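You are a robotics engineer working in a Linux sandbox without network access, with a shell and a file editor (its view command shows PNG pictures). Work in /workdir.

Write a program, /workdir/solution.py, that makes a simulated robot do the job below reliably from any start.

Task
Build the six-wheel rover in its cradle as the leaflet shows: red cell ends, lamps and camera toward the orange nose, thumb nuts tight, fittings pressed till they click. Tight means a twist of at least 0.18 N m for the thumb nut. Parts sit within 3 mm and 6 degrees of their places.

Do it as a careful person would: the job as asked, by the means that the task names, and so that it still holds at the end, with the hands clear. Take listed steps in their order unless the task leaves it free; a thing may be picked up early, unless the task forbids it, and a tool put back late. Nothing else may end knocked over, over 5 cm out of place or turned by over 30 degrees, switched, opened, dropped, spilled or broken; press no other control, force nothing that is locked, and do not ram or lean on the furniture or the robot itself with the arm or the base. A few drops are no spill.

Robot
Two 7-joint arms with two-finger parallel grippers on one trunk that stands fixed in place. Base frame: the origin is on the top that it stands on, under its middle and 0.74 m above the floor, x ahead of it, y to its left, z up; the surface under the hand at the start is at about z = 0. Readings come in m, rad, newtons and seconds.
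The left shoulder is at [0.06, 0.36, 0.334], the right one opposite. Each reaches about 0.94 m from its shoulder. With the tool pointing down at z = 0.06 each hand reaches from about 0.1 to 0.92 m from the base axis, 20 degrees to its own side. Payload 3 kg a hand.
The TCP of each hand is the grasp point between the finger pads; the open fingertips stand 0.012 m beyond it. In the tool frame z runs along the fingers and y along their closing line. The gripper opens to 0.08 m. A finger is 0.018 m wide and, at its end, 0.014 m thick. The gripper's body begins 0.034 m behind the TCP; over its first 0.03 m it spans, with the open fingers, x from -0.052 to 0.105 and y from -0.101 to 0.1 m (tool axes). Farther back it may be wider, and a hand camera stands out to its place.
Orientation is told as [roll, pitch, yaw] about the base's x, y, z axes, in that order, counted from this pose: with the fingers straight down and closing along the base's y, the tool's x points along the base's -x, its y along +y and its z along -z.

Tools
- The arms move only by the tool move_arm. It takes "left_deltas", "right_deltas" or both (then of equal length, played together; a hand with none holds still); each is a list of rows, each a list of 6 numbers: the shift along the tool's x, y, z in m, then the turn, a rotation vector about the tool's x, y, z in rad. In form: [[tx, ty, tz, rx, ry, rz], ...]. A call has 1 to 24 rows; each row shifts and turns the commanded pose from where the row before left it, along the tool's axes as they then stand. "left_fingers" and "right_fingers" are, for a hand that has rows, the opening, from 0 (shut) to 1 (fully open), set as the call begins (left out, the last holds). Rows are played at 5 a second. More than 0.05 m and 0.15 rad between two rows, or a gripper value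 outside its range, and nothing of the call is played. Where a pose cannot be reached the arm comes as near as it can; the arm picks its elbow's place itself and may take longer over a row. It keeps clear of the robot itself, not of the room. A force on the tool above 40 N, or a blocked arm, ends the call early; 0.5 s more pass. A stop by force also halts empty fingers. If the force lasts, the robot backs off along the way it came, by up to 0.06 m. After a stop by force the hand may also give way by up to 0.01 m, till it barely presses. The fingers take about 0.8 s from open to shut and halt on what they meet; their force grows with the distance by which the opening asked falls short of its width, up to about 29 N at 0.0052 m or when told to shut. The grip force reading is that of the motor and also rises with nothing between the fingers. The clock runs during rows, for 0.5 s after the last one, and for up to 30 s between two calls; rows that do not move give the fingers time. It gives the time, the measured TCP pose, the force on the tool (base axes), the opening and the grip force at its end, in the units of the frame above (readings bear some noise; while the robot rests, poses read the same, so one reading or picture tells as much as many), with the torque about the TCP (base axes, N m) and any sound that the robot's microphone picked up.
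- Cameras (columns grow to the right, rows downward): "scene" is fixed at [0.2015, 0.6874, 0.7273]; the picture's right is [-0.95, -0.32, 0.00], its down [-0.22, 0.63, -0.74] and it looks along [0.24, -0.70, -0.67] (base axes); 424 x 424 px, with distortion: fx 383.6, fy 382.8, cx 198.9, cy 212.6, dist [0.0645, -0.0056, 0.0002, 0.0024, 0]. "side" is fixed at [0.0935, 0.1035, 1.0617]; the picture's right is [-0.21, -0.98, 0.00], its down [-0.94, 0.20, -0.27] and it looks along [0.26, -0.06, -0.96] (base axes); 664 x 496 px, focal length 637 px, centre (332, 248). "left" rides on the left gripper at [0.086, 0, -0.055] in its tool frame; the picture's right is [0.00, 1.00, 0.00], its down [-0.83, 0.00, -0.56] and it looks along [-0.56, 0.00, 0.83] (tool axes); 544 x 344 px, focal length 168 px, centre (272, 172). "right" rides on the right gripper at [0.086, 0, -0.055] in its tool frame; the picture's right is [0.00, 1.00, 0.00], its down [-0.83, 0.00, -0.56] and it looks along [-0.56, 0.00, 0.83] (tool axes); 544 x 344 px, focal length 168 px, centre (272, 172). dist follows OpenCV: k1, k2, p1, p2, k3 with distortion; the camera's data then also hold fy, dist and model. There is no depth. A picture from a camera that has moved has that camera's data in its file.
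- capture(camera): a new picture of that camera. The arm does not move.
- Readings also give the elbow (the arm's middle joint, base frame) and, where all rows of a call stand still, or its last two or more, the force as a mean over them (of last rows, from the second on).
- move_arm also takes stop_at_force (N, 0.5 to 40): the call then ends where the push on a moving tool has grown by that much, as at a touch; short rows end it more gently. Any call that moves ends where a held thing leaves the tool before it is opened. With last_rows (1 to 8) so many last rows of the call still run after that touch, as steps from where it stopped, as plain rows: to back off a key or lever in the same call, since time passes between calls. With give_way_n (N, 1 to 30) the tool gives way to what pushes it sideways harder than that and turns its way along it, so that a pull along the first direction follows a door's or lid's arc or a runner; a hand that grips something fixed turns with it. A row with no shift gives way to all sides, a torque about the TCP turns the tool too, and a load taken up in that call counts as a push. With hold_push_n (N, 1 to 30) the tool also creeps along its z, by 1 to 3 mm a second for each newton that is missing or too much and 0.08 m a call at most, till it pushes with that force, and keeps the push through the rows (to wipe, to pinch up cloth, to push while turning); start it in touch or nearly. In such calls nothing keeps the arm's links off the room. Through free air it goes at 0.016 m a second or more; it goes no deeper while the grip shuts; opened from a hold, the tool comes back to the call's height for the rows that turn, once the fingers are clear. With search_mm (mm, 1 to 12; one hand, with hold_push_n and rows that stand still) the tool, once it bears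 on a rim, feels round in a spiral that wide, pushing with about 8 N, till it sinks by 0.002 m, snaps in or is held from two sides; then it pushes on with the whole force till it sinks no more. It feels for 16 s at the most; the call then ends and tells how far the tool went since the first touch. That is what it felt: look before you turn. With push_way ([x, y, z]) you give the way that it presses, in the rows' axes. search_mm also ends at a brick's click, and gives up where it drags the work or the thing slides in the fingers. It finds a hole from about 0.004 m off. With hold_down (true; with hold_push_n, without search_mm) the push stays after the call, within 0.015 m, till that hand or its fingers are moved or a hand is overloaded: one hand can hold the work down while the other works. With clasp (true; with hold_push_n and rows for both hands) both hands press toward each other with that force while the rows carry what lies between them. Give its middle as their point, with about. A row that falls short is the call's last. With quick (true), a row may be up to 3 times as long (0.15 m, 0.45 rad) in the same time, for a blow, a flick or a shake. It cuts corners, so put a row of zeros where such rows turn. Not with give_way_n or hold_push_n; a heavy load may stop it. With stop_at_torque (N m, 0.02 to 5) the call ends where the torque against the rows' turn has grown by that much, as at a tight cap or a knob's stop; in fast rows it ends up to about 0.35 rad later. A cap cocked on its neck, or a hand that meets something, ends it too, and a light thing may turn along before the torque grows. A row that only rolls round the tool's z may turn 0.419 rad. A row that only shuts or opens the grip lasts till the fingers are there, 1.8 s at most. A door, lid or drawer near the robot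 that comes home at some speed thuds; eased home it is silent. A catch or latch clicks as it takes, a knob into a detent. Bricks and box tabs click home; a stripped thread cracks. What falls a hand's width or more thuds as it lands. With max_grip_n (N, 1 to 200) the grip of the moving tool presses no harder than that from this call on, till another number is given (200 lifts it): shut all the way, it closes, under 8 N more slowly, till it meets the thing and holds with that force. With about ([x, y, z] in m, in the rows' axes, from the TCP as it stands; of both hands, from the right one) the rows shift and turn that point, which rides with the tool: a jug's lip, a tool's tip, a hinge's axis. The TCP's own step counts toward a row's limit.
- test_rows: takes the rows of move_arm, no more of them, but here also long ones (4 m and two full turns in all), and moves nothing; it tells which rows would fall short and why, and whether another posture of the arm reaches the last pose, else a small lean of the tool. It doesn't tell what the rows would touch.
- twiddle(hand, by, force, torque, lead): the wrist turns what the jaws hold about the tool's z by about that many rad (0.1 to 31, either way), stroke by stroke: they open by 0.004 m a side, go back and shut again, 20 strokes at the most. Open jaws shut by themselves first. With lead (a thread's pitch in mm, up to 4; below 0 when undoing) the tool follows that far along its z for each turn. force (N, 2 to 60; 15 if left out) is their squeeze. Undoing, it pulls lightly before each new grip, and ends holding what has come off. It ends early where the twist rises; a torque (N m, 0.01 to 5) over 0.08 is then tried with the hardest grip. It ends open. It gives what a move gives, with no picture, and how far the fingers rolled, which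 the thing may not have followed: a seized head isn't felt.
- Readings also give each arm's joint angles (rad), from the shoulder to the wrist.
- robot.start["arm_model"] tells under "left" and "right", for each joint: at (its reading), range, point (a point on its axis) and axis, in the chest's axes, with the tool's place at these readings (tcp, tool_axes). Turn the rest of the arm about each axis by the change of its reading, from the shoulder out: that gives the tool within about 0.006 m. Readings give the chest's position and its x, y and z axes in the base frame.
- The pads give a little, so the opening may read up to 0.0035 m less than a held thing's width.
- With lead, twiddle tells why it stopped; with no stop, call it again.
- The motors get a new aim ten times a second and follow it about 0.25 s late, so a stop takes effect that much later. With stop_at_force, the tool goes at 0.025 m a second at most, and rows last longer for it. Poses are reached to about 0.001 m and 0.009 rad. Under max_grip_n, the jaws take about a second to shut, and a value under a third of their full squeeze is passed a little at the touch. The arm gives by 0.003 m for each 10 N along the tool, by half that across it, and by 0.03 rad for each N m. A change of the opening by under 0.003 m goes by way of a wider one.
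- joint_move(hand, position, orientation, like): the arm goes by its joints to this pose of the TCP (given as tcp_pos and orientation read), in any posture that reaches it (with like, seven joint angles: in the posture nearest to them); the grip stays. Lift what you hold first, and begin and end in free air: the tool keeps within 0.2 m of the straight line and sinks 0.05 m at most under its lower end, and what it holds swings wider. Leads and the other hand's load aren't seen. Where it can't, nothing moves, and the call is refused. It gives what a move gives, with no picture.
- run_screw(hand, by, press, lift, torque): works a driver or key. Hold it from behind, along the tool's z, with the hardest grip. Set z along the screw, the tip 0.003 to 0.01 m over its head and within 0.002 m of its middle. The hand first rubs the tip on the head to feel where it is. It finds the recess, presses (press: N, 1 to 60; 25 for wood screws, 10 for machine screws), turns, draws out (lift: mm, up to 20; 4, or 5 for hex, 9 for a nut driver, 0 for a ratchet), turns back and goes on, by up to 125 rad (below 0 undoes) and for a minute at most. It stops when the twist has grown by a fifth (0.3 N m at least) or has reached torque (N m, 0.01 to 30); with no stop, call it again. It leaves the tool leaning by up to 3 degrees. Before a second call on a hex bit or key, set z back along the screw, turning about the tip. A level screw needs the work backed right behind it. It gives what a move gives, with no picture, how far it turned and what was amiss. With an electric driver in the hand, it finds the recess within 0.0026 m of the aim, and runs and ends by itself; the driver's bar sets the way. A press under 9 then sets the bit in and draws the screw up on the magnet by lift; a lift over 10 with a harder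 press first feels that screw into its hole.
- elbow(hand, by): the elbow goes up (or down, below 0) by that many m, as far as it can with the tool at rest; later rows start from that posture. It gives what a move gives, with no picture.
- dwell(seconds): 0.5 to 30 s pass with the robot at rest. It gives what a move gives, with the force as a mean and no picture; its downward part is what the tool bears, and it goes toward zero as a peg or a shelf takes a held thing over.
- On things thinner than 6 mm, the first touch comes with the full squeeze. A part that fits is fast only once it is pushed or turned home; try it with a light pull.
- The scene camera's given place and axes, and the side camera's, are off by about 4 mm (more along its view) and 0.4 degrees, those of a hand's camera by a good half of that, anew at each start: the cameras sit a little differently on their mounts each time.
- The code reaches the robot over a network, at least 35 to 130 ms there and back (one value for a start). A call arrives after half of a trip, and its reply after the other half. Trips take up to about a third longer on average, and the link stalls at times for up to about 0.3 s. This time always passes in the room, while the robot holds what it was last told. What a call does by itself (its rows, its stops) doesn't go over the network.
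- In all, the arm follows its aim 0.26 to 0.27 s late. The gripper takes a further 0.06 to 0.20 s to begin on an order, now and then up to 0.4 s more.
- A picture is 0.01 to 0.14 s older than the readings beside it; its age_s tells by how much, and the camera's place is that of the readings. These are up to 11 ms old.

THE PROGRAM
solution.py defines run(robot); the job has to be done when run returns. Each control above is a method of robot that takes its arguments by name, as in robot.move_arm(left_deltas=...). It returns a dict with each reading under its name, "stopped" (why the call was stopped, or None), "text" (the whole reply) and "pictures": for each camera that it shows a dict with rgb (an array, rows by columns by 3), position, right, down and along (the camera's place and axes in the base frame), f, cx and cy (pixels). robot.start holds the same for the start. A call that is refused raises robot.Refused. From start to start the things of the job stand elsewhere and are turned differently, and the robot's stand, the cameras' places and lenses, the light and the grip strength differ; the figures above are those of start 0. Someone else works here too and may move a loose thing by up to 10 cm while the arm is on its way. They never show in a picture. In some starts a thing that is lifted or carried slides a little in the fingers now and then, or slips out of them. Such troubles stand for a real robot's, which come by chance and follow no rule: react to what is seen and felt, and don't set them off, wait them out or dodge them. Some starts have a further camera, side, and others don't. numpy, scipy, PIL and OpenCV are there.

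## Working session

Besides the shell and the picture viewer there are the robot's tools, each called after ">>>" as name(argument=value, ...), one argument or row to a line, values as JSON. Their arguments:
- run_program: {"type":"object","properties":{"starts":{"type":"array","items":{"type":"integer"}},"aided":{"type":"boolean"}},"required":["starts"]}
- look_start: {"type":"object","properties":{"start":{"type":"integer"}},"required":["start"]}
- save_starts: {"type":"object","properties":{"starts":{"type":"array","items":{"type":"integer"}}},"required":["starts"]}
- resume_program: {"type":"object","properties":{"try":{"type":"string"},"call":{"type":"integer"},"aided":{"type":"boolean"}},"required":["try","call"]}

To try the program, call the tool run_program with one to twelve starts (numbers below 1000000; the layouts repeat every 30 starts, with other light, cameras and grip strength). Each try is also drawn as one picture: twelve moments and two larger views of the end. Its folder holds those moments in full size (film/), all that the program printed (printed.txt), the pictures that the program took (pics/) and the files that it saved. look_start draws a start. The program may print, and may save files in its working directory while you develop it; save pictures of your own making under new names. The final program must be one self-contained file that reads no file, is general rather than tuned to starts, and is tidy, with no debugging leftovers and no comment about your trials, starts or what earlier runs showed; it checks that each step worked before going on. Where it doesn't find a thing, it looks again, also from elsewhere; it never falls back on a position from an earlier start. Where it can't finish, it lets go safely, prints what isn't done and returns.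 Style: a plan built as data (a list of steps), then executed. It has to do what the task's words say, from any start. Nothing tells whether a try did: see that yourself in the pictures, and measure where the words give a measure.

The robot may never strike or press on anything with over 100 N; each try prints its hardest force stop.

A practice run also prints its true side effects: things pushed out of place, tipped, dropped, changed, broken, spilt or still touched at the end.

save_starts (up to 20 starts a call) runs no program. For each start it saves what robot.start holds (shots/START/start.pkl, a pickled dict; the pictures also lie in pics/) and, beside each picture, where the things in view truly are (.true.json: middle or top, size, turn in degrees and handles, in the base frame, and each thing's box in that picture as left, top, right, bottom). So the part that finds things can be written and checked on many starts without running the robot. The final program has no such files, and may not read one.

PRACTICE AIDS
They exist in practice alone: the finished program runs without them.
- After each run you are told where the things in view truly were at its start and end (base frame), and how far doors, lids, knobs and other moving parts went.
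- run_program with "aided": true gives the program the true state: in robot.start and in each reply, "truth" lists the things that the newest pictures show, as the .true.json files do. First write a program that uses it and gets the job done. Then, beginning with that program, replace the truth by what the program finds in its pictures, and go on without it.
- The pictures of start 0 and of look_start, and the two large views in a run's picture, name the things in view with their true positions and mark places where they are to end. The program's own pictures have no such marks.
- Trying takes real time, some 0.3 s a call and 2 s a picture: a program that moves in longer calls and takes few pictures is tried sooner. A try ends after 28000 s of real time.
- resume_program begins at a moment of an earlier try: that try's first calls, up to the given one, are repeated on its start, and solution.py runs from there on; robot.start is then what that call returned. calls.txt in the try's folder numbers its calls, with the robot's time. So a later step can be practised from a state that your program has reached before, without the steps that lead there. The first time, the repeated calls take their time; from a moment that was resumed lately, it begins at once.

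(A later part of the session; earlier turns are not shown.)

```bash
cd /workdir && cat src/s10_planning.py
```

```text
from s9_scene import *  # SECTION

# ======================================================================================
# Choosing how to hold a part, so that it can be both picked up and built in, if need be
# after it has been put down and taken anew.  Costs are on one scale; infinite is impossible.
# ======================================================================================

PAD_HALF_WIDTH, PAD_BACK, PAD_TIP, RECESS = 9.0, -5.0, 12.0, 2.3
STEEPEST, REGRASP_COST, NUT_PLAY = 62 * DEG, 1.2, 5.0
SLIDE_STEP, SLIDE_STEPS = 3.0, 24
PALM = Shape(palm_solids())


@dataclass
class Grasps:
    """Tool poses in a part's frame, with the width between the pads and the costs of each."""
    tools: np.ndarray
    widths: np.ndarray
    costs: np.ndarray
    fitting_costs: np.ndarray

    def __getitem__(self, chosen):
        return Grasps(*(column[chosen] for column in vars(self).values()))

    def with_turns(self, turns):
        """Each of them after each of the turns."""
        repeated = self[np.tile(np.arange(len(self.tools)), len(turns))]
        repeated.tools = (turns[:, None] @ self.tools).reshape(-1, 4, 4)
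        return repeated


def squeeze(points):
    """For a part's points in the tool frame: the middle between the shut pads' contacts, the width there and how
    deep in the fingers they bear.  None if they would get no sure hold."""
    x, y, z = points[np.abs(points[:, 0]) < PAD_HALF_WIDTH + 2.5].T

    def under_pad(margin):
        return (np.abs(x) < PAD_HALF_WIDTH + margin) & (z > PAD_BACK - min(margin, 0)) & (z < PAD_TIP + margin)

    sure, possible = under_pad(-2.8), under_pad(1.2)
    if not sure.any() or np.ptp(y[possible]) > min(np.ptp(y[sure]) + 0.5, FULL_OPENING - 4):
        return None
    middle, width = (y[sure].max() + y[sure].min()) / 2, np.ptp(y[sure])
    if np.any((z <= PAD_BACK) & (np.abs(y - middle) > width / 2 + RECESS)):
        return None
    contacts = [np.c_[x, z][under_pad(0) & (side * (y - middle) > width / 2 - 0.3)] for side in BOTH]
    one, other = (contact.mean(0) for contact in contacts)
    if np.linalg.norm(one - other) > 4:
        return None
    return np.insert((one + other) / 2, 1, middle), width, PAD_TIP - max(contact[:, 1].min() for contact in contacts)


@functools.cache
def grasps_of(kind):
    found = []
    for pinch in kind.pinches:
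        first = frame(np.cross(pinch.axis, X if abs(pinch.axis[0]) < 0.9 else Y), pinch.axis)
        for point, angle, back in itertools.product(pinch.points, range(0, 360, 10), (0, 3, 6, 9)):
            tool = pose(point, first @ rot(Y * angle * DEG)) @ pose(-back * Z)
            hold = squeeze(apply(inv(tool), kind.shape.cloud(1.5)))
            if hold and np.hypot(hold[0][0], hold[0][2] - back) < 8:
                middle, width, depth = hold
                cost = pinch.cost + 0.35 * max(0, 1 - depth / 12) + 0.007 * abs(apply(inv(tool), kind.balance)[0])
                for way in (tool @ pose(middle * Y, rot(half * np.pi * Z)) for half in (0, 1)):
                    if PALM.depth_inside(apply(inv(way), kind.cloud)).max() < -2:
                        found.append((way, width, cost, pinch.fitting_cost))
    return Grasps(*map(np.array, zip(*found)))


def slope_cost(tools):
    slope = np.arccos(np.clip(-tools[..., 2, 2], -1, 1))
    return np.where(slope < STEEPEST, 0.9 * slope ** 2, np.inf)


@functools.cache
def table_costs(kind):
    """For each of a kind's ways to rest, the cost of each grasp on a clear table."""
    grasps, out = grasps_of(kind), []
    turned = grasps.with_turns(kind.turns)
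    for up in kind.rests:
        tools = pose(-(kind.cloud @ up).min() * Z, up_to_z(up)) @ turned.tools
        upward = tools[:, 2, :3]
        lowest = np.minimum((upward @ np.array([(x, 0, PAD_TIP) for x in (-9, 9)]).T).min(1) - np.abs(upward[:, 1]) * (turned.widths / 2 + 20),
                            (upward @ PALM.corners.reshape(-1, 3).T).min(1) - 3)
        out.append(np.where(tools[:, 2, 3] + lowest > 1.5, slope_cost(tools), np.inf).reshape(len(kind.turns), -1).min(0))
    return np.array(out) + grasps.costs


def slide(part, way, aside):
    """Where a fingertip touches a part when it comes this way, off its middle by a share of its half breadth,
    and the places that the part then passes through."""
    place, across, places = part.place, np.cross(Z, way), []
    points = apply(place, part.kind.cloud) - apply(place, part.kind.balance)
    lane = apply(place, part.kind.balance) @ across + aside * np.abs(points @ across).max()
    inertia, front, touch = 0.6 * (points[:, :2] ** 2).sum(1).mean(), None, None
    for _ in range(SLIDE_STEPS):
        points, centre = apply(place, part.kind.cloud), apply(place, part.kind.balance)
        points = points[np.abs(points @ across - lane) < PAD_HALF_WIDTH]
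        if front is None:
            front = (points @ way).min()
            touch = front * way + lane * across + min(centre[2], points[:, 2].min() + 10) * Z
        front += SLIDE_STEP
        depths = (front - points @ way).clip(0)
        if not depths.any():
            break
        arm = np.cross(Z, np.average(points, 0, depths) - centre)
        shift = np.linalg.solve(np.eye(3) + np.outer(arm, arm) / inertia, depths.max() * way)
        place = pose(shift) @ turns_about(centre, rot(Z * (arm @ shift) / inertia)) @ place
        places.append(place)
    return touch, np.array(places)


@dataclass
class Choice:
    """A pose of a hand about a part."""
    cost: float
    hand: Hand
    tool: np.ndarray
    joints: np.ndarray
    width: float
    place: np.ndarray           # of the part
    stroke: np.ndarray = None   # of a push


class Planner:
    """Plans the handling of parts of one kind for a step, or with no step just to get them out of the way."""

    def __init__(self, mover, scene, kind, step=None):
        self.mover, self.scene, self.kind, self.step = mover, scene, kind, step
        self.grasps, on_table, self.random = grasps_of(kind), table_costs(kind), np.random.default_rng(0)
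        anywhere = self.grasps.fitting_costs + 1.5 * slope_cost(self.grasps.tools)
        at_seat = dict.fromkeys(mover.hands, anywhere) if step is None else self.seat_costs()
        via_table = np.inf
        for _ in range(4):
            self.rest_costs = (on_table + np.minimum(np.min(list(at_seat.values()), 0), via_table)).min(1)
            via_table = REGRASP_COST + (on_table + self.rest_costs[:, None]).min(0)
        self.onward = {hand: np.minimum(costs, via_table) for hand, costs in at_seat.items()}

    def arm_costs(self, hand, room, tools):
        """The posture costs of many poses; those that are nearly alike share one."""
        keys = np.c_[tools[:, :3, 1:3].reshape(-1, 6) * 5, tools[:, :3, 3] / 60].round()
        _, first, which = np.unique(keys, axis=0, return_index=True, return_inverse=True)
        return self.mover.posture_cost(hand, room, tools[first])[0][which.ravel()]

    def fitting_costs(self, room, tools, widths):
        """The hand's costs at the seat.  About a nut it has to stand straight and be free to turn."""
        cost = 1.5 * slope_cost(tools)
        if self.kind.fastening != 'screw':
            upright = np.isfinite(cost)
            cost[upright] += room.hand_cost(tools[upright], widths[upright])
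            return cost
        cost[-tools[:, 2, 2] < np.cos(4 * DEG)] = np.inf
        for k in np.nonzero(np.isfinite(cost))[0]:
            strokes = tools[k] @ pose(0.7 * -Z, rot(np.outer(np.arange(12), Z) * np.pi / 6))
            cost[k] += room.hand_cost(strokes, np.full(12, widths[k] + 2 * NUT_PLAY)).max()
        return cost

    def seat_costs(self):
        room, turns = self.scene.room(*self.scene.on_seat(self.step)), self.kind.turns
        grasps = self.grasps.with_turns(turns)
        tools, cost = self.scene.seat(self.step) @ grasps.tools, grasps.fitting_costs.copy()
        fit = np.isfinite(cost)
        cost[fit] += self.fitting_costs(room, tools[fit], grasps.widths[fit])
        fit, by_hand = np.isfinite(cost), {hand: cost.copy() for hand in self.mover.hands}
        for hand, total in by_hand.items():
            total[fit] += self.arm_costs(hand, room, tools[fit])
        return {hand: total.reshape(len(turns), -1).min(0) for hand, total in by_hand.items()}

    def cheapest(self, room, tools, widths, places, bounds, hand_cost=None):
        """The best choice among the poses; bounds holds, for each hand, what each costs before hand and arm are tried."""
        least, best = np.min(list(bounds.values()), 0), None
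        order = np.argsort(least)[:np.isfinite(least).sum()]
        for batch in np.array_split(order, len(order) // 250 + 1):
            if not len(batch) or (best and least[batch[0]] > best.cost - 0.1):
                break
            cramped = (hand_cost or room.hand_cost)(tools[batch], widths[batch])
            for hand, bound in bounds.items():
                total = bound[batch] + cramped
                free = np.nonzero(total < (best.cost if best else np.inf))[0]
                total = total[free] + self.arm_costs(hand, room, tools[batch[free]])
                few = free[np.argsort(total)[:6]]
                cost, joints = self.mover.posture_cost(hand, room, tools[batch[few]])
                for c, k, q in zip(cost + bound[batch[few]] + cramped[few], batch[few], joints):
                    if c < (best.cost if best else np.inf):
                        best = Choice(c, hand, tools[k], q, widths[k], places[k])
        return best

    def pick(self, place, room):
        """The best way to pick up a part that lies there, or None."""
        turns = self.kind.turns
        grasps = self.grasps.with_turns(turns)
        tools, places = place @ grasps.tools, np.repeat(place @ turns, len(self.grasps.tools), 0)
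        costs = slope_cost(tools) + grasps.costs
        for miss in self.mover.misses:
            apart, across = tools[:, :3, 3] - miss[:3, 3], np.cross(tools[:, :3, 1], miss[:3, 1])
            costs += 0.5 * np.exp(-((apart / 25) ** 2 + (across / 0.35) ** 2).sum(1))
        bounds = {hand: costs + np.tile(onward, len(turns)) + 0.03 * (hand in self.mover.parked) for hand, onward in self.onward.items()}
        return self.cheapest(room, tools, grasps.widths, places, bounds)

    def fitting(self, hand):
        """The best way to bring what the hand holds to the seat, or None."""
        room, places = self.scene.room(), self.scene.seat(self.step) @ self.kind.turns
        tools = places @ inv(hand.held)
        held_as = self.grasps.tools[:, :3] - inv(hand.held)[:3]
        nearest = np.argmin(np.linalg.norm(held_as[..., 3], axis=1) / 8 + np.linalg.norm(held_as[..., :3], axis=(1, 2)))
        bounds = {hand: self.grasps.fitting_costs[nearest] + 0.03 * gap(hand.pose, tools)[1]}
        return self.cheapest(room, tools, np.full(len(tools), hand.width), places, bounds, functools.partial(self.fitting_costs, room))

    def clear_spots(self, near, away_from):
        """Level places on the table and the mat with the most room round them, and a cost for each."""
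        heights = self.scene.room().tight.heights[::3, ::3]
        level = ndimage.maximum_filter(heights, 3) - ndimage.minimum_filter(heights, 3) < 1
        flat, free = (3 * ndimage.distance_transform_edt(mask) for mask in (level & (heights < 13), heights < 20))
        xs, ys = (np.arange(n) * 3 + corner for n, corner in zip(heights.shape, Relief.CORNER))
        points = np.stack(np.broadcast_arrays(xs[:, None], ys, heights - 0.8), -1)
        cost = (1 - (free - self.kind.radius) / 70).clip(0) + np.linalg.norm(points[..., :2] - near[:2], axis=-1) / 1500
        cost[(flat < min(0.85 * self.kind.radius, 60)) | (np.abs(points[..., 0]) > 400) | (np.abs(points[..., 1] - 10) > 230)] = np.inf
        for point in away_from:
            cost[np.linalg.norm(points[..., :2] - point[:2], axis=-1) < 130 + self.kind.radius] = np.inf
        cost[(np.abs(points[..., 0]) < 190) & (np.abs(points[..., 1]) < 125 + self.kind.radius)] += 3
        spots = []
        while len(spots) < 10 and np.isfinite(cost.min()):
            best = np.unravel_index(cost.argmin(), cost.shape)
            spots.append((points[best], 0.4 * cost[best]))
            cost[np.linalg.norm(points[..., :2] - points[best][:2], axis=-1) < 55] = np.inf
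        return spots

    def put_down(self, hand, away_from=()):
        """The best way to put down what the hand holds, so that it can be taken anew, or None."""
        kind, room, best = self.kind, self.scene.room(), None
        ways = np.array([pose(-(kind.cloud @ up).min() * Z, rot(Z * yaw * DEG) @ up_to_z(up)) @ kind.turns
                         for up in kind.rests for yaw in range(0, 360, 30)]).reshape(-1, 4, 4)
        ways[:, :2, 3] -= (ways[:, :3, :3] @ kind.middle + ways[:, :3, 3])[:, :2]
        slopes = slope_cost(ways @ inv(hand.held))
        costs = slopes + np.repeat(self.rest_costs.clip(0, 9), len(ways) // len(kind.rests))
        for k, (spot, cramped) in enumerate(self.clear_spots(hand.pose[:3, 3], away_from) * 2):
            places, whims = shifted(ways, spot), np.repeat(self.random.random(len(ways) // len(kind.turns)), len(kind.turns))
            bounds = np.where(room.easy.clearance(places, kind.feet) > -3.5, costs + 0.04 * k * whims, np.inf)
            choice = self.cheapest(room, places @ inv(hand.held), np.full(len(ways), hand.width), places, {hand: bounds})
            if choice:
                way, again = gap(choice.place, places)[1].argmin(), self.pick(choice.place, room)
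                choice.cost += slopes[way] - bounds[way] + cramped + (again.cost if again else 20)
                best = min(choice, best or choice, key=lambda c: c.cost)
            if best and best.cost < costs.min() + 0.3 + 0.05 * k:
                break
        return best

    def blockers(self, part):
        """The loose parts that stand in the way of the best hold that the part would offer without them."""
        others = [other for other in self.scene.loose() if other is not part]
        choice = self.pick(part.place, self.scene.room(part, *others))
        if choice is None:
            return []
        points = np.r_[finger_points(choice.width, choice.width + 5), PALM_POINTS]
        way = choice.tool @ pose(-np.outer((0, 22, 45), Z))
        return [other for other in others if np.linalg.norm(other.middle - part.middle) < 150 + other.kind.radius
                and Relief().with_bodies([other]).grown(2, 1).clearance(way, points).min() < 0]

    def shove(self, part):
        """The best way to push a part with the shut fingers to where it can be picked up, or None."""
        room, ground, options = self.scene.room(part), self.scene.ground(part), []
        for way, aside in itertools.product(ring(np.arange(16) * np.pi / 8), (0, 0.55, -0.55)):
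            touch, turning = slide(part, way, aside)
            guided = pose(np.outer(np.arange(1, SLIDE_STEPS + 1), SLIDE_STEP * way)) @ part.place
            free, free_if_guided = (np.cumprod(ground.clearance(t, self.kind.feet) > -1.5).sum() for t in (turning, guided))
            places, free = (guided, free_if_guided) if free < min(5, len(turning), free_if_guided) else (turning, free)
            for steps in {min(free, len(places) // 2), free} if free > 4 else ():
                choice = self.pusher(room, part, touch, way * steps * SLIDE_STEP)
                if choice:
                    choice.place = ground.lowered(places[steps - 1][None], self.kind.feet)[0]
                    choice.cost += 0.6 * gap(part.place, choice.place)[1] + 0.1 * abs((choice.place - part.place)[2, 3])
                    options.append(choice)
        options = sorted(options, key=lambda option: option.cost)[:30]
        for option in options:
            again = self.pick(option.place, room)
            option.cost += again.cost if again else 20 - np.linalg.norm(option.stroke) / 20
        return min(options, key=lambda option: option.cost, default=None)

    def pusher(self, room, part, touch, stroke):
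        """The best pose of the shut fingers just behind a point of the part, for pushing it by the stroke."""
        way, fingers = unit(stroke), finger_points(0, 0)
        turns = np.array([tool_pose((0, 0, 0), yaw + np.arctan2(way[1], way[0]) / DEG, pitch)
                          for yaw in range(0, 360, 45) for pitch in (0, 20, -20, 40, -40)])
        turned, top = apply(turns, fingers), apply(part.place, self.kind.cloud)[:, 2].max()
        lowest = turned[..., 2].min(1)
        front = np.where(turned[..., 2] - lowest[:, None] < top - touch[2] + 2, turned @ way, -np.inf).max(1)
        tips = turned[..., :2].mean(1, where=turned[..., 2:] < lowest[:, None, None] + 4)
        tools = pose(touch - np.c_[tips, lowest + 3] - (front - tips @ way[:2] + 3)[:, None] * way) @ turns
        path = [shifted(tools, f * stroke) for f in np.linspace(0, 1, 8)]
        spare = np.min([np.minimum(room.tight.clearance(t, fingers) - 1, room.easy.clearance(t, PALM_POINTS)) for t in path], 0)
        raised = (-spare).clip(0)
        free = np.nonzero(touch[2] - 3 + raised < min(top - 4, touch[2] + 5))[0]
        tools, best = pose(raised[free, None] * Z) @ tools[free], None
        for hand in self.mover.hands if len(free) else ():
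            costs, joints = self.mover.posture_cost(hand, room, np.r_[tools, shifted(tools, stroke)])
            costs = costs.reshape(2, -1).max(0) + slope_cost(tools) + 0.05 * raised[free]
            if costs.min() < (best.cost if best else np.inf):
                best = Choice(costs.min(), hand, tools[costs.argmin()], joints[costs.argmin()], 0, part.place, stroke)
        return best
```

```bash
cd /workdir && cat src/s11_handling.py src/s12_job.py
```

```text
from s10_planning import *  # SECTION

# ======================================================================================
# Handling the parts.
# ======================================================================================

HOVER, TOUCH, PUSH = 45.0, 5.0, 20.0    # mm before a grasp; N at a touch and to push a part home
SUNK = 2.0                              # mm over its seat, at most, for a part that is in
TIGHT, NUT_PITCH, NUT_RUN_IN = 0.25, 1.25, 8.5      # N m; mm a turn; mm over its seat once it is on the stud


class Handler:
    """Picks parts up, puts them down and builds them in."""

    def __init__(self, mover, scene):
        self.mover, self.scene = mover, scene

    def withdraw(self, hand, part):
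        """Draws the open fingers off the part."""
        hand.move(self.way_off(hand, part, hand.pose), stop_at_force=GUARD)

    def lift(self, hand, by):
        if not hand.move([shifted(hand.pose, by * Z)], stop_at_force=2 * GUARD):
            raise Trouble(f'the {hand.name} hand was stopped: {hand.stopped}')

    def let_go(self, hand):
        """Opens the fingers as far as there is room, and draws them back."""
        part, play = hand.load, self.scene.room().play(hand.pose, hand.width)
        hand.set_fingers(hand.width + 2 * play)
        part.place, hand.load = hand.pose @ hand.held, None
        self.withdraw(hand, part)

    def way_off(self, hand, part, tool):
        """Two poses: back along the fingers till they are clear of the part, and from there straight up."""
        backs, points = np.array([22, 33, 45, 60, 75, 90]), hand.points()
        poses = tool @ pose(-np.outer(backs, Z))
        free = max(1, np.cumprod(self.scene.room(part).tight.clearance(poses, points) > -0.5).sum())
        clear = Relief().with_bodies([part]).grown(2, 2).clearance(poses[:free], points) > 0
        last = clear.argmax() if clear.any() else free - 1
        return [poses[last], shifted(poses[last], max(HOVER - backs[last], 1) * Z)]

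    def take(self, part, choice):
        hand = choice.hand
        hand.set_fingers(choice.width + 2 * self.scene.room(part).play(choice.tool, choice.width))
        back, hover = self.way_off(hand, part, choice.tool)
        self.mover.travel(hand, hover, choice.joints)
        view = hand.look()
        belief = stiffness_at(inv(part.place) @ pose(part.middle), (2, 2, 0.1), (0.3, 0.3, 4))
        place, support = fit_edges(part, [view], [self.scene.cover(view, part)], belief, (5, 4, 3, 2, 1.5))
        shift, turn = part.kind.apart(part.place, place)
        if support < 0.3 or shift > 5 or turn > 0.15 or self.scene.sight(view).belies(part):
            raise Trouble(f'the {part.kind.name} is no longer where it was')
        (back, tool), part.place = place @ inv(part.place) @ [back, choice.tool], place
        opening = hand.opening
        arrived = hand.move([back, tool], stop_at_force=TOUCH) or gap(hand.pose, tool)[0] < 2
        if arrived:
            hand.set_fingers(0)
        if not arrived or not hand.grips(choice.width):
            trouble = f'shut to {hand.opening:.0f} mm on' if arrived else 'did not get down to'
            self.mover.misses.append(tool)
            hand.set_fingers(opening)
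            hand.move([back, hover], stop_at_force=GUARD)
            raise Trouble(f'the fingers {trouble} the {part.kind.name}')
        along_pads = twist(untwist(inv(hand.pose) @ tool) * (1, 0, 1, 0, 1, 0))
        hand.load, hand.held, hand.width = part, along_pads @ inv(choice.tool) @ choice.place, choice.width

    def measure_hold(self, hand, view):
        """The pose of the load in the tool's frame; if it has slid in the fingers, the hand learns of it."""
        def fitted(shift, turn, reaches):
            belief = stiffness_at(inv(hand.held), shift, turn)
            place, support = fit_edges(Body(hand.load.shape, view.tool @ hand.held), [view], [np.zeros(view.free.shape)], belief, reaches)
            return inv(view.tool) @ place, support

        if not hand.grips(hand.width):
            raise Trouble(f'the {hand.load.kind.name} is no longer held as it was')
        held, support = fitted((0.5, 0.15, 0.15), (0.4, 1, 0.4), (3, 2, 1.5, 1.5))
        slid, slid_support = fitted((4, 0.3, 4), (1, 10, 1), (10, 8, 6, 4, 3, 2, 1.5, 1.5))
        if slid_support > support + 0.12:
            hand.held = held = slid
        return held

    def put_down(self, hand, choice):
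        self.mover.travel(hand, shifted(choice.tool, 20 * Z), choice.joints)
        tool = choice.place @ inv(self.measure_hold(hand, hand.look()))
        hand.move([shifted(tool, 12 * Z), shifted(tool, -5 * Z)], stop_at_force=3)
        if hand.pose[2, 3] - tool[2, 3] > 6 and not hand.slipped:
            self.mover.barred.append((hand, tool))
            self.lift(hand, 25)
            raise Trouble(f'something is in the way where the {hand.load.kind.name} was to be put down')
        self.let_go(hand)

    def shove(self, part, choice):
        hand = choice.hand
        hand.set_fingers(0)
        self.mover.travel(hand, shifted(choice.tool, 30 * Z), choice.joints)
        if hand.move([choice.tool, shifted(choice.tool, choice.stroke)], stop_at_force=TOUCH):
            part.place = choice.place
        else:
            self.mover.barred.append((hand, choice.tool))
        hand.move([shifted(hand.pose, -2 * unit(choice.stroke))])
        self.lift(hand, 30)

    def offer(self, hand, step, choice):
        """Brings the load close over its seat, and returns the tool's pose for having it in."""
        turn, views = inv(self.scene.seat(step)) @ choice.place, []
        clear = 4 - min(self.scene.room().tight.clearance(choice.place[None], step.kind.cloud)[0], -10)
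        self.mover.travel(hand, shifted(choice.tool, (clear + 25) * Z), choice.joints)
        for height in (clear, clear - 1, clear - 2):
            views.append(hand.look())
            hand_held = self.measure_hold(hand, views[-1])
            self.scene.measure_rover(step, views[-2:])
            tool = self.scene.seat(step) @ turn @ inv(hand_held)
            if np.any(np.array(gap(tool, choice.tool)) > (14, 0.35)):
                raise Trouble(f'the {step.kind.name} has slid in the fingers')
            aside = np.linalg.norm((hand.pose @ hand_held - self.scene.seat(step))[:2, 3])
            if len(views) > 1 and aside < 1.5:
                break
            self.mover.glide(hand, [shifted(tool, height * Z)], stop_at_force=GUARD)
        return tool

    def insert(self, hand, step, tool):
        """Lowers the load, feeling for its holes if need be.  Returns whether it went in."""
        def is_in():
            limit = NUT_RUN_IN if step.kind.fastening == 'screw' else SUNK
            return hand.clicks > clicks or hand.pose[2, 3] - tool[2, 3] < limit

        clicks, height = hand.clicks, hand.pose[2, 3] - tool[2, 3]
        hand.move([shifted(tool, (height - 2) * Z), shifted(tool, -4 * Z)], stop_at_force=1.4 * TOUCH)
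        if not is_in() and not hand.slipped:
            hand.push_down(PUSH if step.kind.fastening == 'click' else PUSH / 2, search_mm=4)
        if step.kind.fastening == 'click' and hand.clicks == clicks and is_in() and not hand.slipped:
            hand.push_down(PUSH)
        if hand.slipped:
            raise Trouble(f'the {step.kind.name} left the fingers')
        return is_in()

    def tighten(self, hand, tool):
        """Runs the nut that the hand holds down its stud.  Returns whether it got tight at its seat."""
        part, tight = hand.load, False
        for _ in range(4):
            hand.twiddle(by=31, force=30, torque=TIGHT, lead=NUT_PITCH)
            tight = 'rose to the torque' in hand.text
            if tight or 'on nothing' in hand.text:
                break
        part.place, hand.load = hand.pose @ hand.held, None
        self.withdraw(hand, part)
        return tight

    def build_in(self, hand, step, planner):
        """Takes the load to its seat and makes it fast there."""
        for _ in range(3):
            choice = planner.fitting(hand)
            if choice is None:
                raise Trouble(f'the {step.kind.name} cannot be brought to its seat in this hold')
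            if self.make_fast(hand, step, self.offer(hand, step, choice)):
                return
        raise Trouble(f'the {step.kind.name} does not go in')

    def make_fast(self, hand, step, tool, again=False):
        """Pushes or screws the load home and lets go of it, or else lifts it off.  Returns whether it went in.

        What is pushed home again may have clicked the first time."""
        part, clicks = hand.load, hand.clicks
        if not self.insert(hand, step, tool):
            self.lift(hand, 20)
            return False
        if part.kind.fastening == 'screw':
            part.fast = self.tighten(hand, tool)
        else:
            self.let_go(hand)
            part.fast = part.kind.fastening == 'set' or hand.clicks > clicks or again
        if part.fast and self.scene.height_in_seat(part, step, [hand.look()]) < SUNK:
            part.place, part.step = self.scene.seat(step), step
        return True
from s11_handling import *  # SECTION

# ======================================================================================
# The job.
# ======================================================================================

ROUNDS_PER_STEP = 20
FIRST_IDEA = pose((300, 0, 0), rot(-90 * DEG * Z))  # of the cradle in the base frame: as near as it may stand


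class Job:
    def __init__(self, robot):
        self.hands = [Hand(robot, name) for name in ('left', 'right')]
        for hand in self.hands:
            hand.base = inv(FIRST_IDEA)
        self.scene = Scene(self.hands)
        self.mover = Mover(robot, self.hands, self.scene)
        self.lookout, self.handler = Lookout(self.mover, self.scene), Handler(self.mover, self.scene)

    def planner(self, kind, step=None):
        return Planner(self.mover, self.scene, kind, step)

    def not_done(self):
        return [step for step in PLAN if all(part.step is not step for part in self.scene.parts)]

    def begin(self):
        """Draws the hands back from the wall and its shelf, and looks round."""
        for hand in self.hands:
            x, _, z = hand.reported[:3, 3]
            back = shifted(hand.reported, min(450 - x, 0) * X)
            hand.move([hand.base @ back, hand.base @ shifted(back, max(340 - z, 0) * Z)], opening=FULL_OPENING)
        self.lookout.survey()

    def unload(self, away_from=()):
        """Puts down what the hands hold, and looks for what they have lost."""
        for hand in self.hands:
            if hand.load and not hand.slipped and hand.opening > 1:
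                choice = self.planner(hand.load.kind).put_down(hand, away_from)
                if choice is None:
                    raise Trouble(f'there is nowhere to put the {hand.load.kind.name} down')
                self.handler.put_down(hand, choice)
            elif hand.load:
                part, hand.load = hand.load, None
                self.scene.lose(part)
                self.handler.lift(hand, 30)
                self.lookout.search_round(hand.pose[:3, 3])

    def fetch(self, part, planner, waiting=()):
        """Picks the part up and returns the hand that has it, or else makes room for that."""
        if not self.lookout.inspect(part):
            raise Trouble('things have been moved')
        choice = planner.pick(part.place, self.scene.room(part))
        if choice:
            self.handler.take(part, choice)
            part.fast = False
            self.handler.lift(choice.hand, 25)
            return choice.hand
        blockers = [other for other in planner.blockers(part) if other not in waiting]
        if blockers and len(waiting) < 2:
            return self.move_aside(blockers[0], (*waiting, part))
        choice = planner.shove(part)
        if choice is None:
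            raise Trouble(f'the {part.kind.name} cannot be got at')
        self.handler.shove(part, choice)

    def move_aside(self, part, waiting=()):
        if self.fetch(part, self.planner(part.kind), waiting):
            self.unload([other.middle for other in waiting])

    def in_the_way(self, step):
        """A loose part of another kind that lies on the step's seat, or could not be picked up once that is taken."""
        built, on_seat = Body(step.kind.shape, self.scene.seat(step)), self.scene.on_seat(step)
        for part in self.scene.loose():
            if part.kind is not step.kind and np.linalg.norm((part.middle - built.place[:3, 3])[:2]) < 170:
                if part in on_seat or not self.planner(part.kind).pick(part.place, self.scene.room(part, added=[built])):
                    return part

    def secure(self, part, step, planner):
        """Finishes the step with a part that already stands in line with the seat.  Returns whether it does."""
        views = [self.lookout.close_look(part, [])]
        views.append(self.lookout.close_look(part, views))
        self.scene.measure_rover(step, views)
        height, seat = self.scene.height_in_seat(part, step, views, (0, 4, 8)), self.scene.seat(step)
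        if height < SUNK and part.fast:
            part.place, part.step = seat, step
        elif np.isfinite(height):
            part.place = shifted(seat, height * Z)
            choice = planner.pick(part.place, self.scene.room(part))
            if choice is None:
                raise Trouble(f'the {part.kind.name} cannot be got at in its seat')
            self.handler.take(part, choice)
            self.handler.make_fast(choice.hand, step, shifted(choice.hand.pose, -height * Z), again=True)
        return np.isfinite(height)

    def advance(self, step):
        """Does the step, or the next thing that it needs."""
        self.unload()
        if all(part.kind is not step.kind for part in self.scene.loose()):
            self.lookout.search_table()
        parts = [part for part in self.scene.loose() if part.kind is step.kind]
        if not parts:
            raise Trouble(f'no {step.kind.name} is to be seen')
        obstacle = self.in_the_way(step)
        if obstacle:
            return self.move_aside(obstacle)
        planner, on_seat = self.planner(step.kind, step), self.scene.on_seat(step)
        if on_seat and self.secure(on_seat[0], step, planner):
            return
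        parts = on_seat or parts
        picks = [planner.pick(part.place, self.scene.room(part)) for part in parts]
        hand = self.fetch(parts[np.argmin([pick.cost if pick else np.inf for pick in picks])], planner)
        if hand and planner.fitting(hand):
            self.handler.build_in(hand, step, planner)
        elif hand:
            choice = planner.put_down(hand)
            if choice:
                self.handler.put_down(hand, choice)

    def carry_out(self, step):
        for _ in range(ROUNDS_PER_STEP):
            try:
                self.advance(step)
            except Trouble as trouble:
                print(f'In {step}: {trouble}.')
            if step not in self.not_done():
                return print(f'Done: {step}.')
        raise Trouble(f'{step} does not succeed')

    def finish(self):
        with noting_trouble():
            self.unload()
        for hand in self.hands:
            with noting_trouble():
                self.mover.park(hand)
        for step in self.not_done():
            print(f'Not done: {step}.')


def run(robot):
    job = Job(robot)
    try:
        job.begin()
        for step in PLAN:
            job.carry_out(step)
    except Trouble as trouble:
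        print(f'Giving up: {trouble}.')
    job.finish()
```

```bash
cd /workdir && cat src/s9_scene.py; cat dev/harness.py dev/ana.py dev/sm.py dev/lg.py dev/ed.py
```

```text
from s8_finding import *  # SECTION

# ======================================================================================
# What is where.
# ======================================================================================

WORK_AREA, WHOLE_TABLE = ((-460, -300), (460, 340)), ((-560, -380), (560, 400))
ACCEPTABLE, SURE_LEAD = 0.3, 12     # merit of a guess, and its lead
SURVEY_POINTS = np.array([(110, -170, 10), (350, -130, 10), (350, 60, 10), (320, 225, 10), (130, 130, 10)], float)


class Scene:
    """All that is known to be on the table."""

    def __init__(self, hands):
        self.hands, self.parts, self.missing = hands, [], list(CONTENTS)
        self.doubted = {}   # missing parts that something unknown may only have hidden, and the pictures that belied them
        self.furniture = Body(Shape(ground_solids() + furniture_solids() + cradle_solids()), pose())
        self.chassis = Body(Shape(chassis_solids()), pose())
        self.robot_shape = Shape(robot_solids([hand.arm.points[0] for hand in hands]))
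        self.unseen = [Body(Shape([box('unseen', 470, 330, (0, 100))]), pose())]
        self.bare, self.rooms = Relief().with_bodies([self.furniture]), {}

    @property
    def robot(self):
        return Body(self.robot_shape, self.hands[0].base)

    def lying(self, *without):
        """The parts that are in no hand."""
        return [p for p in self.parts if p not in without and all(p is not hand.load for hand in self.hands)]

    def loose(self):
        return [p for p in self.lying() if not p.step]

    def room(self, *without, added=()):
        bodies = [self.chassis, *self.lying(*without), *self.unseen, *added]
        key = b''.join(body.place.tobytes() for body in bodies + [self.robot])
        room = self.rooms.pop(key, None) or Room(self.bare.with_bodies(bodies), [self.robot])
        self.rooms = dict(list(self.rooms.items())[-1:] + [(key, room)])
        return room

    def ground(self, without=None):
        return self.bare.with_bodies([self.chassis, *self.lying(without)]).grown(-1, 0)

    def sight(self, view, without=None):
        return Sight(view, [self.furniture, self.chassis, self.robot, *self.lying(without)])

    def cover(self, view, *without):
        """The inverse depth of all else in a picture."""
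        bodies = [body for body in (self.furniture, self.chassis, *self.lying()) if body not in without]
        if view.hand.load:
            bodies.append(Body(view.hand.load.shape, view.tool @ view.hand.held))
        return cv2.dilate(view.draw(bodies)[0], np.ones((3, 3), np.uint8))

    def rover(self):
        return [self.chassis] + [part for part in self.parts if part.step]

    def carrier(self, step):
        """The body that the step's part is to sit on."""
        return next((part for part in self.rover()[1:] if part.kind is step.on), self.chassis)

    def seat(self, step):
        return self.carrier(step).place @ step.seat

    def on_seat(self, step):
        """The loose parts that take up room of the step's seat."""
        seat = self.seat(step)
        return [part for part in self.loose() if np.linalg.norm((part.middle - seat[:3, 3])[:2]) < part.kind.radius + step.kind.radius + 20
                and Relief().with_bodies([part]).grown(2, 2).clearance(seat[None], step.kind.cloud)[0] < 0]

    def measure_rover(self, step, views):
        """Brings the rover's place up to date by the edges of what the step's part is to sit on."""
        bodies = [self.carrier(step)] + [part for part in self.rover()[1:] if part.step.on is step.on]
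        shape = Shape([solid for body in bodies for solid in moved(body.shape.solids, body.place)])
        belief = stiffness_at(self.seat(step), (1, 1, 0.15), (0.05, 0.05, 0.5))
        change, support = fit_edges(Body(shape, pose()), views, [self.cover(v, *bodies) for v in views], belief, (5, 3, 2, 1.5), 3)
        if support > 0.25:
            for body in self.rover():
                body.place = twist(untwist(change) * (1, 1, 0, 0, 0, 1)) @ body.place

    def height_in_seat(self, part, step, views, heights=(0,)):
        """How far the pictures show the part over the step's seat; infinite if it is not in line with that."""
        kind, seat, covers = part.kind, self.seat(step), [self.cover(view, part) for view in views]
        place, support = max((fit_edges(Body(kind.shape, shifted(seat, height * Z)), views, covers, stiffness(1, 2), (5, 4, 3, 2, 1.5))
                              for height in heights), key=lambda fit: fit[1])
        height = (apply(place, kind.middle) - apply(seat, kind.middle))[2]
        shift, turn = kind.apart(shifted(seat, height * Z), place)
        belied = any(self.sight(view, part).belies(Part(kind.shape, place, kind)) for view in views)
        return height if support > 0.3 and shift < 2.2 and turn < 5 * DEG and not belied else np.inf

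    def lose(self, part):
        self.parts.remove(part)
        self.missing = sorted(self.missing + [part.kind], key=CONTENTS.index)

    def find_missing(self, views, low, high):
        """Searches the pictures for all that is missing, between two corners."""
        sights, wanted = [self.sight(view) for view in views], list(self.missing)
        while wanted:
            part = next((p for p, view in self.doubted.items() if p.kind is wanted[0] and not self.sight(view).belies(p)), None)
            if part is None:
                guess = Finder(sights, self.ground()).search(wanted[0], low, high, self.missing)
                if guess is None or guess.merit < ACCEPTABLE:
                    wanted = [kind for kind in wanted if kind is not wanted[0]]
                    continue
                part = Part(guess.kind.shape, guess.place, guess.kind)
            self.parts.append(part)
            self.missing.remove(part.kind)
            self.doubted = {p: view for p, view in self.doubted.items() if p is not part and p.kind in self.missing}
            if part.kind in wanted:
                wanted.remove(part.kind)
            for sight in sights:
                sight.add([part])


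def cradle_in(view, shape):
    """The pose at which the shape best matches a picture from high above, and how well it does (-1 to 1)."""
    def grid(xs, ys, z):
        return np.stack(np.meshgrid(np.arange(*xs, 3.0), np.arange(*ys, 3.0), [z]), -1)[:, :, 0]

    above, field = grid((-165, 166), (-69, 70), 500), grid((-540, 541), (-540, 541), 30)
    solids = shape.cast(above.reshape(-1, 3), np.tile(-Z, (above[..., 0].size, 1)))[1]
    hues = np.array([[1, -1, 0], [0, 0.6, -0.6], [0, 0.1, 0]], np.float32).T
    tones = np.log([rgb for rgb, *_ in PALETTE.values()] + [PALETTE['grey'][0]]).astype(np.float32) @ hues
    template = cv2.blur(tones[colour_numbers(shape.solids)[solids]].reshape(above.shape), (3, 3))
    logs = np.log(view.rgb + np.float32(12)) @ hues
    logs[~view.free] = plain = np.median(logs[view.free], 0)

    def match(yaw):
        pixels = view.project(field @ rot(Z * yaw * DEG).T)[0].astype(np.float32)
        flat = cv2.remap(logs, pixels[..., 0], pixels[..., 1], cv2.INTER_LINEAR, borderValue=plain.tolist())
        flat += np.random.default_rng(0).normal(0, 0.02, flat.shape).astype(np.float32)
        _, likeness, _, (u, v) = cv2.minMaxLoc(cv2.matchTemplate(flat, template, cv2.TM_CCOEFF_NORMED))
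        return likeness, yaw, (field[v, u] - above[0, 0]) * (1, 1, 0)

    _, yaw, _ = max(map(match, range(0, 360, 6)), key=lambda found: found[0])
    likeness, yaw, origin = max(map(match, yaw + np.arange(-4, 5)), key=lambda found: found[0])
    return pose(r=rot(Z * yaw * DEG)) @ pose(origin), likeness


class Lookout:
    """Takes the hands' cameras round and keeps the scene up to date."""

    def __init__(self, mover, scene):
        self.mover, self.scene, self.hands = mover, scene, scene.hands

    def empty_hands(self):
        return [hand for hand in self.hands if hand.load is None]

    def overview(self, hand, aside=50, ahead=400):
        side = np.sign(hand.arm.points[0, 1])
        self.mover.travel(hand, hand.base @ pose((ahead, aside * side, 300), rot(Y * 0.5) @ TOOL_DOWN))
        return hand.look()

    def find_cradle(self):
        """Makes the cradle the origin of the world."""
        shape = Shape(self.scene.furniture.shape.solids + self.scene.chassis.shape.solids)
        for hand, aside, ahead in ((hand, *at) for at in ((50, 400), (250, 450), (120, 480)) for hand in self.hands):
            cradle, likeness = cradle_in(self.overview(hand, aside, ahead), shape)
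            if likeness > 0.65:
                for each in self.hands:
                    each.base = inv(cradle) @ each.base
                return
        raise Trouble('the cradle with the chassis is not to be seen')

    def calibrate(self, hand):
        """Measures the camera's seat against the chassis, and returns the pictures taken for that."""
        end, views = np.sign(hand.base[0, :3] @ hand.arm.points[0]), [self.overview(hand)]
        tools = np.array([tool_pose((30 * end, 30, 140), 0, 43), tool_pose((20, 0, 135), -83, 6),
                          tool_pose((-40 * end, 20, 135), 0, -6), tool_pose((-20, 0, 135), 83, 6)])
        for tool, cost, joints in zip(tools, *self.mover.posture_cost(hand, self.scene.room(), tools)):
            with noting_trouble():
                if np.isfinite(cost):
                    self.mover.travel(hand, tool, joints)
                    views.append(hand.look())
                else:
                    views.append(self.mover.look_at(PLATE_TOP * Z, 200, [hand], seen_from=[v.eye for v in views], slant=30))
        if calibrate(hand, views, Shape(chassis_solids() + cradle_solids())) < 0.4:
            raise Trouble(f'the {hand.name} camera does not show the chassis where it should')
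        return views

    def sweep(self, hand, shift=(0, 0, 0), slant=0):
        """Pictures of the hand's half of the table."""
        end, views = np.sign(hand.base[0, :3] @ hand.arm.points[0]), []
        for point in (SURVEY_POINTS + shift) * (end, 1, 1):
            with noting_trouble():
                views.append(self.mover.look_at(point, 250, [hand], slant=slant))
        return views

    def survey(self):
        self.find_cradle()
        views = [view for hand in self.hands for view in self.calibrate(hand) + self.sweep(hand)]
        self.scene.find_missing(views, *WORK_AREA)
        if self.scene.missing:
            self.search_table(1)
        self.scene.unseen = []

    def search_table(self, rounds=3):
        """Looks all over the table, each time from elsewhere, till nothing is missing."""
        for shift, slant in (((-30, 40, 0), 20), ((50, -50, 0), 0), ((-90, -60, 0), 35))[:rounds]:
            views = []
            for hand in sorted(self.empty_hands(), key=lambda hand: hand in self.mover.parked):
                views += self.sweep(hand, shift, slant)
                self.review(views)
                self.scene.find_missing(views, *WHOLE_TABLE)
                if not self.scene.missing:
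                    return

    def review(self, views):
        """Takes the loose parts that the pictures belie for missing, and returns where they were."""
        sights = [self.scene.sight(view) for view in views]
        gone = {part: sight.view for part in self.scene.loose() for sight in sights if sight.belies(part)}
        for part in gone:
            self.scene.lose(part)
        self.scene.doubted.update(gone)
        return [part.middle for part in gone]

    def search_round(self, point):
        """Looks for what is missing near the point, and then all over the table."""
        views, point = [], point * (1, 1, 0) + 20 * Z
        for slant in (0, 30, 40, 40):
            with noting_trouble():
                views.append(self.mover.look_at(point, 250, self.empty_hands(), seen_from=[v.eye for v in views], slant=slant))
            if len(views) > 1:
                self.review(views[-2:])
                self.scene.find_missing(views, point[:2] - 170, point[:2] + 170)
            if not self.scene.missing:
                return
        self.search_table()

    def close_look(self, part, earlier):
        """One more picture of the part from near by, from another side than the earlier ones."""
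        slant = 40 if earlier else 15
        return self.mover.look_at(part.middle, 125 + 1.1 * part.kind.radius, self.empty_hands(), part, [v.eye for v in earlier], slant)

    def inspect(self, part):
        """Measures a loose part from near by, from as many sides as it takes.  Returns whether all is where it was."""
        views, kind = [], part.kind
        for _ in range(5):
            views.append(self.close_look(part, views))
            gone = self.review(views[-1:])
            if gone:
                self.search_round(np.mean(gone, 0))
                return False
            if len(views) > 1:
                finder = Finder([self.scene.sight(view, part) for view in views], self.scene.ground(part))
                poses = np.r_[[part.place], finder.rough(kind, apply(part.place, kind.marker), finder.sights)[0]]
                guess = finder.best_way_round(kind, poses, finder.sights)
                if guess.merit > ACCEPTABLE:
                    part.place = guess.place
                if guess.merit > CONVINCING - 0.05 * len(views) and guess.lead > SURE_LEAD:
                    break
        if guess.merit > ACCEPTABLE:
            return True
        self.scene.lose(part)
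        self.search_round(part.middle)
        return False
"""development harness: logs, snapshots, resume"""
import sys,re,os,json,pickle,builtins,traceback,resource,io; sys.path[:0]=['/workdir/src','/workdir/dev']
os.environ['OMP_NUM_THREADS']=os.environ['OPENBLAS_NUM_THREADS']='1'
import s12_job,s11_handling,s9_scene,s8_finding,s10_planning
from s12_job import *
from rec import *
np.set_printoptions(suppress=True,precision=2,linewidth=200)
KINDS=list(dict.fromkeys(CONTENTS))
def shared(robot): return [robot]+KINDS+[k.shape for k in KINDS]+PLAN
def dump(obj,robot,path):
    ids={id(o):i for i,o in enumerate(shared(robot))}
    class P(pickle.Pickler):
        def persistent_id(s,o): return ids.get(id(o))
    P(open(path,'wb')).dump(obj)
def restore(robot,path):
    class U(pickle.Unpickler):
        def persistent_load(s,i): return shared(robot)[i]
    job=U(open(path,'rb')).load(); sc=job.scene; sc.bare=Relief().with_bodies([sc.furniture]); return job
def snapshot(job,rb):
    sc=job.scene; bare,rooms=sc.bare,sc.rooms; sc.bare,sc.rooms=None,{}
    dump(job,rb,f'snap_{rb.n}.pkl'); sc.bare,sc.rooms=bare,rooms
I=lambda v:np.round(v).astype(int).tolist()
tl=lambda T:np.arccos(-T[2,2].clip(-1,1))/DEG
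def tw(T): return (untwist(T)/[1,1,1,DEG,DEG,DEG]).round(1).tolist()
def watch(cls,name,before=None,after=None):
    fn=getattr(cls,name)
    def w(*a,**k):
        if before: before(*a,**k)
        r=fn(*a,**k)
        if after: after(r,*a,**k)
        return r
    setattr(cls,name,w)
def instrument(rb):
    say=rb.say
    def fitlog(r,body,views,*a,**k):
        who=sys._getframe(2).f_code.co_name.replace('<genexpr>','seat'); P=views[-1].tool if who=='fitted' else pose(apply(body.place,body.shape.centres.mean(0)))
        say('  fit',who,'sup %.2f'%r[1],tw(inv(P)@r[0]@inv(body.place)@P))
    watch(s11_handling,'fit_edges',after=fitlog)
    watch(Job,'advance',before=lambda j,st:(snapshot(j,rb),say(f'== #{rb.n} {st} cpu {time.process_time():.0f}')))
    watch(Finder,'best_way_round',after=lambda g,*a:sys._getframe(2).f_code.co_name=='inspect' and say('  guess',g.kind.name,I(apply(g.place,g.kind.middle)),'up',g.place[2,:3].round(2),'m %.2f s %.2f lead %.0f'%(g.match,g.support,min(g.lead,999))))
    def pre(sc,*a): rb.had=list(sc.parts)
    watch(Scene,'find_missing',before=pre,after=lambda r,sc,*a:say('  scene +',[(p.kind.name,I(p.middle)) for p in sc.parts if p not in rb.had],'missing',[k.name for k in sc.missing]))
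    watch(Scene,'lose',before=lambda sc,p:say('  lose',p.kind.name,I(p.middle),sys._getframe(2).f_code.co_name))
    ch=lambda c:f'{c.hand.name} c={c.cost:.2f} tilt {tl(c.tool):.0f} w={c.width:.1f} g={I((inv(c.place)@c.tool)[:3,3])} at {I(c.place[:3,3])} up {c.place[2,:3].round(2)}'
    watch(Handler,'take',before=lambda s,p,c:say('> take',p.kind.name,ch(c)))
    watch(Handler,'put_down',before=lambda s,h,c:say('> put',ch(c)))
    watch(Handler,'shove',before=lambda s,p,c:say('> shove',p.kind.name,ch(c),I(c.stroke)))
    watch(Handler,'offer',before=lambda s,h,st,c:say('> offer',ch(c)))
    watch(s9_scene,'fit_edges',after=fitlog)
    watch(Scene,'height_in_seat',after=lambda r,*a,**k:say('  height %.1f'%r))
    watch(Mover,'swing',after=lambda r,m,h,q:np.abs(h.joints-q).max()>0.4 and say('  posture',h.joints.round(2),'planned',q.round(2)))
    def ins(s,h,st,tool,*a): rb.goal=(h,tool); say('> insert from',(h.pose-tool)[:3,3].round(1))
    watch(Handler,'insert',before=ins,after=lambda r,*a:setattr(rb,'goal',None))
    rb.goal=None
    watch(Hand,'move',after=lambda r,h,*a,**k:rb.goal and say('  rel',(h.pose-rb.goal[1])[:3,3].round(1),'F',h.force.round(1),'T',h.torque.round(2)))
    watch(Handler,'tighten',after=lambda r,s,h,tool:say('  tight',r,(h.pose-tool)[:3,3].round(1)))
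def make(resume=None,until=None):
    def run(robot):
        rb=Rec(robot); out=builtins.print; instrument(rb); notes=[]
        def quiet(*a,**k):
            if 'file' in k: return out(*a,**k)
            rb.say('!!',*a); notes.append(' '.join(map(str,a)))
        builtins.print=quiet
        try:
            if resume:
                d,n=resume; job=restore(rb,f'/workdir/runs/{d}/snap_{n}.pkl'); rb.n=n
                for h in job.hands:
                    if 'left_tcp_pos' in robot.start: h.note(robot.start)
                try:
                    for step in job.not_done()[:until]: job.carry_out(step)
                except Trouble as t: print('Giving up',t)
                if not until: job.finish()
            else: s12_job.run(rb)
        except Exception: rb.say(traceback.format_exc()); notes.append('CRASH '+traceback.format_exc().strip().split('\n')[-1])
        finally: builtins.print=out
        done=sum(n.startswith('Done') for n in notes); rest=[n for n in notes if not n.startswith(('Done','Not done'))]
        msg=f'done {done} troubles {len(rest)} t={rb.t:.0f} cpu {time.process_time():.0f} mem {resource.getrusage(0).ru_maxrss//1024} '+(rest[-1][:100] if rest and done<19 else '')
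        rb.say('END',msg); print(msg)
    return run
"""views of a harness run, with the calibration of its snapshots"""
from off import *
import harness
from harness import *
def load_run(run,at=None):
    d=glob.glob(f'/workdir/runs/{run}*')[0]; C=calls(d); snaps=sorted(int(f.split('_')[-1][:-4]) for f in glob.glob(d+'/snap_*.pkl'))
    n=max([s for s in snaps if at is None or s<=at] or snaps[:1])
    class Rb: Refused=Exception
    job=restore(Rb,f'{d}/snap_{n}.pkl'); H={h.name:h for h in job.hands}; first=int(re.search(r'^#(\d+)',open(d+'/log.txt').read(),re.M).group(1))-1
    def view(k):
        for name,kw,r in C[1:k-first+1]:
            if not isinstance(r,str) and name not in('capture','test_rows'):
                for h in H.values(): h.note(r)
        return View(H[kw['camera']],r['pictures'][kw['camera']])
    return job,view,[k+first for k,c in enumerate(C) if c[0]=='capture'],{k+first:c for k,c in enumerate(C)}
def raw(v): return u8(v)
"""sm.py RUN: one line of troubles per try"""
import sys,glob,re
for d in sorted(glob.glob(f'/workdir/runs/{sys.argv[1]}_*')):
    n=0; out=[]
    for l in open(d+'/log.txt'):
        m=re.match(r'#(\d+)',l); n=int(m.group(1)) if m else n
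        if l.startswith('!!') and not l.startswith(('!! Done','!! Not done')): out.append(f'  #{n} '+re.sub(r'In step \d+, | at x = | mm|; the commanded.*|stopped \(\w+ hand\): |Going on without that: ',' ',l[3:].strip())[:130])
        elif m and re.search(r'heard: (?!snap( \||$))',l): out.append(f'  #{n} '+l[l.index('heard'):].strip()[:40])
        elif l.startswith(('END','Traceback','> shove')): out.append(f'  #{n} '+l.strip()[:110])
    print(d.split('/')[-1]); print('\n'.join(out if len(out)<16 else out[:11]+['  ...']+out[-4:]))
"""lg.py RUN [from [to]] [-v]: short view of a log"""
import sys,re,glob
v='-v' in sys.argv; a=[x for x in sys.argv[1:] if x!='-v']
d=glob.glob(f'/workdir/runs/{a[0]}*')[0]; lo=int(a[1]) if len(a)>1 else 0; hi=int(a[2]) if len(a)>2 else 1e9; n=0
for l in open(d+'/log.txt'):
    l=l.rstrip(); m=re.match(r'#(\d+)',l)
    if m:
        n=int(m.group(1))
        if not v and not re.search('stopped|heard|REFUSED|reach|twiddle',l): continue
        l=re.sub(r' push_way=\[.*?\]| t=[\d.]+| move_arm|the (left|right) tool went since the first touch|\((left|right) hand\)|stopped in row \d+ ','',l)
        if not v: l=re.sub(r' F \[.*?\]','',l)
    if lo<=n<=hi: print(l.replace(', ',',').replace('-0.0','0').replace('.0,',',').replace('.0]',']')[:(600 if 'scene' in l and v else 200)])
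def sub(f,a,b,n=1):
    f='/workdir/src/'+[x for x in __import__('os').listdir('/workdir/src') if x.startswith(f+'_') and x.endswith('.py')][0]
    s=open(f).read(); assert s.count(a)==n,(f,a,s.count(a)); open(f,'w').write(s.replace(a,b))
def fn(f,name,new):
    """replaces a function or method"""
    import re
    f='/workdir/src/'+[x for x in __import__('os').listdir('/workdir/src') if x.startswith(f+'_') and x.endswith('.py')][0]
    s=open(f).read(); m=list(re.finditer(r'^( *)def '+name+r'\(',s,re.M)); assert len(m)==1,(name,len(m)); m=m[0]
    e=re.compile(r'\n\n+(?= {0,%d}\S)|\n*\Z'%len(m.group(1))).search(s,m.end())
    open(f,'w').write(s[:m.start()]+new.strip('\n')+s[e.start():] if new.strip() else s[:m.start()].rstrip('\n')+s[e.start():])
```

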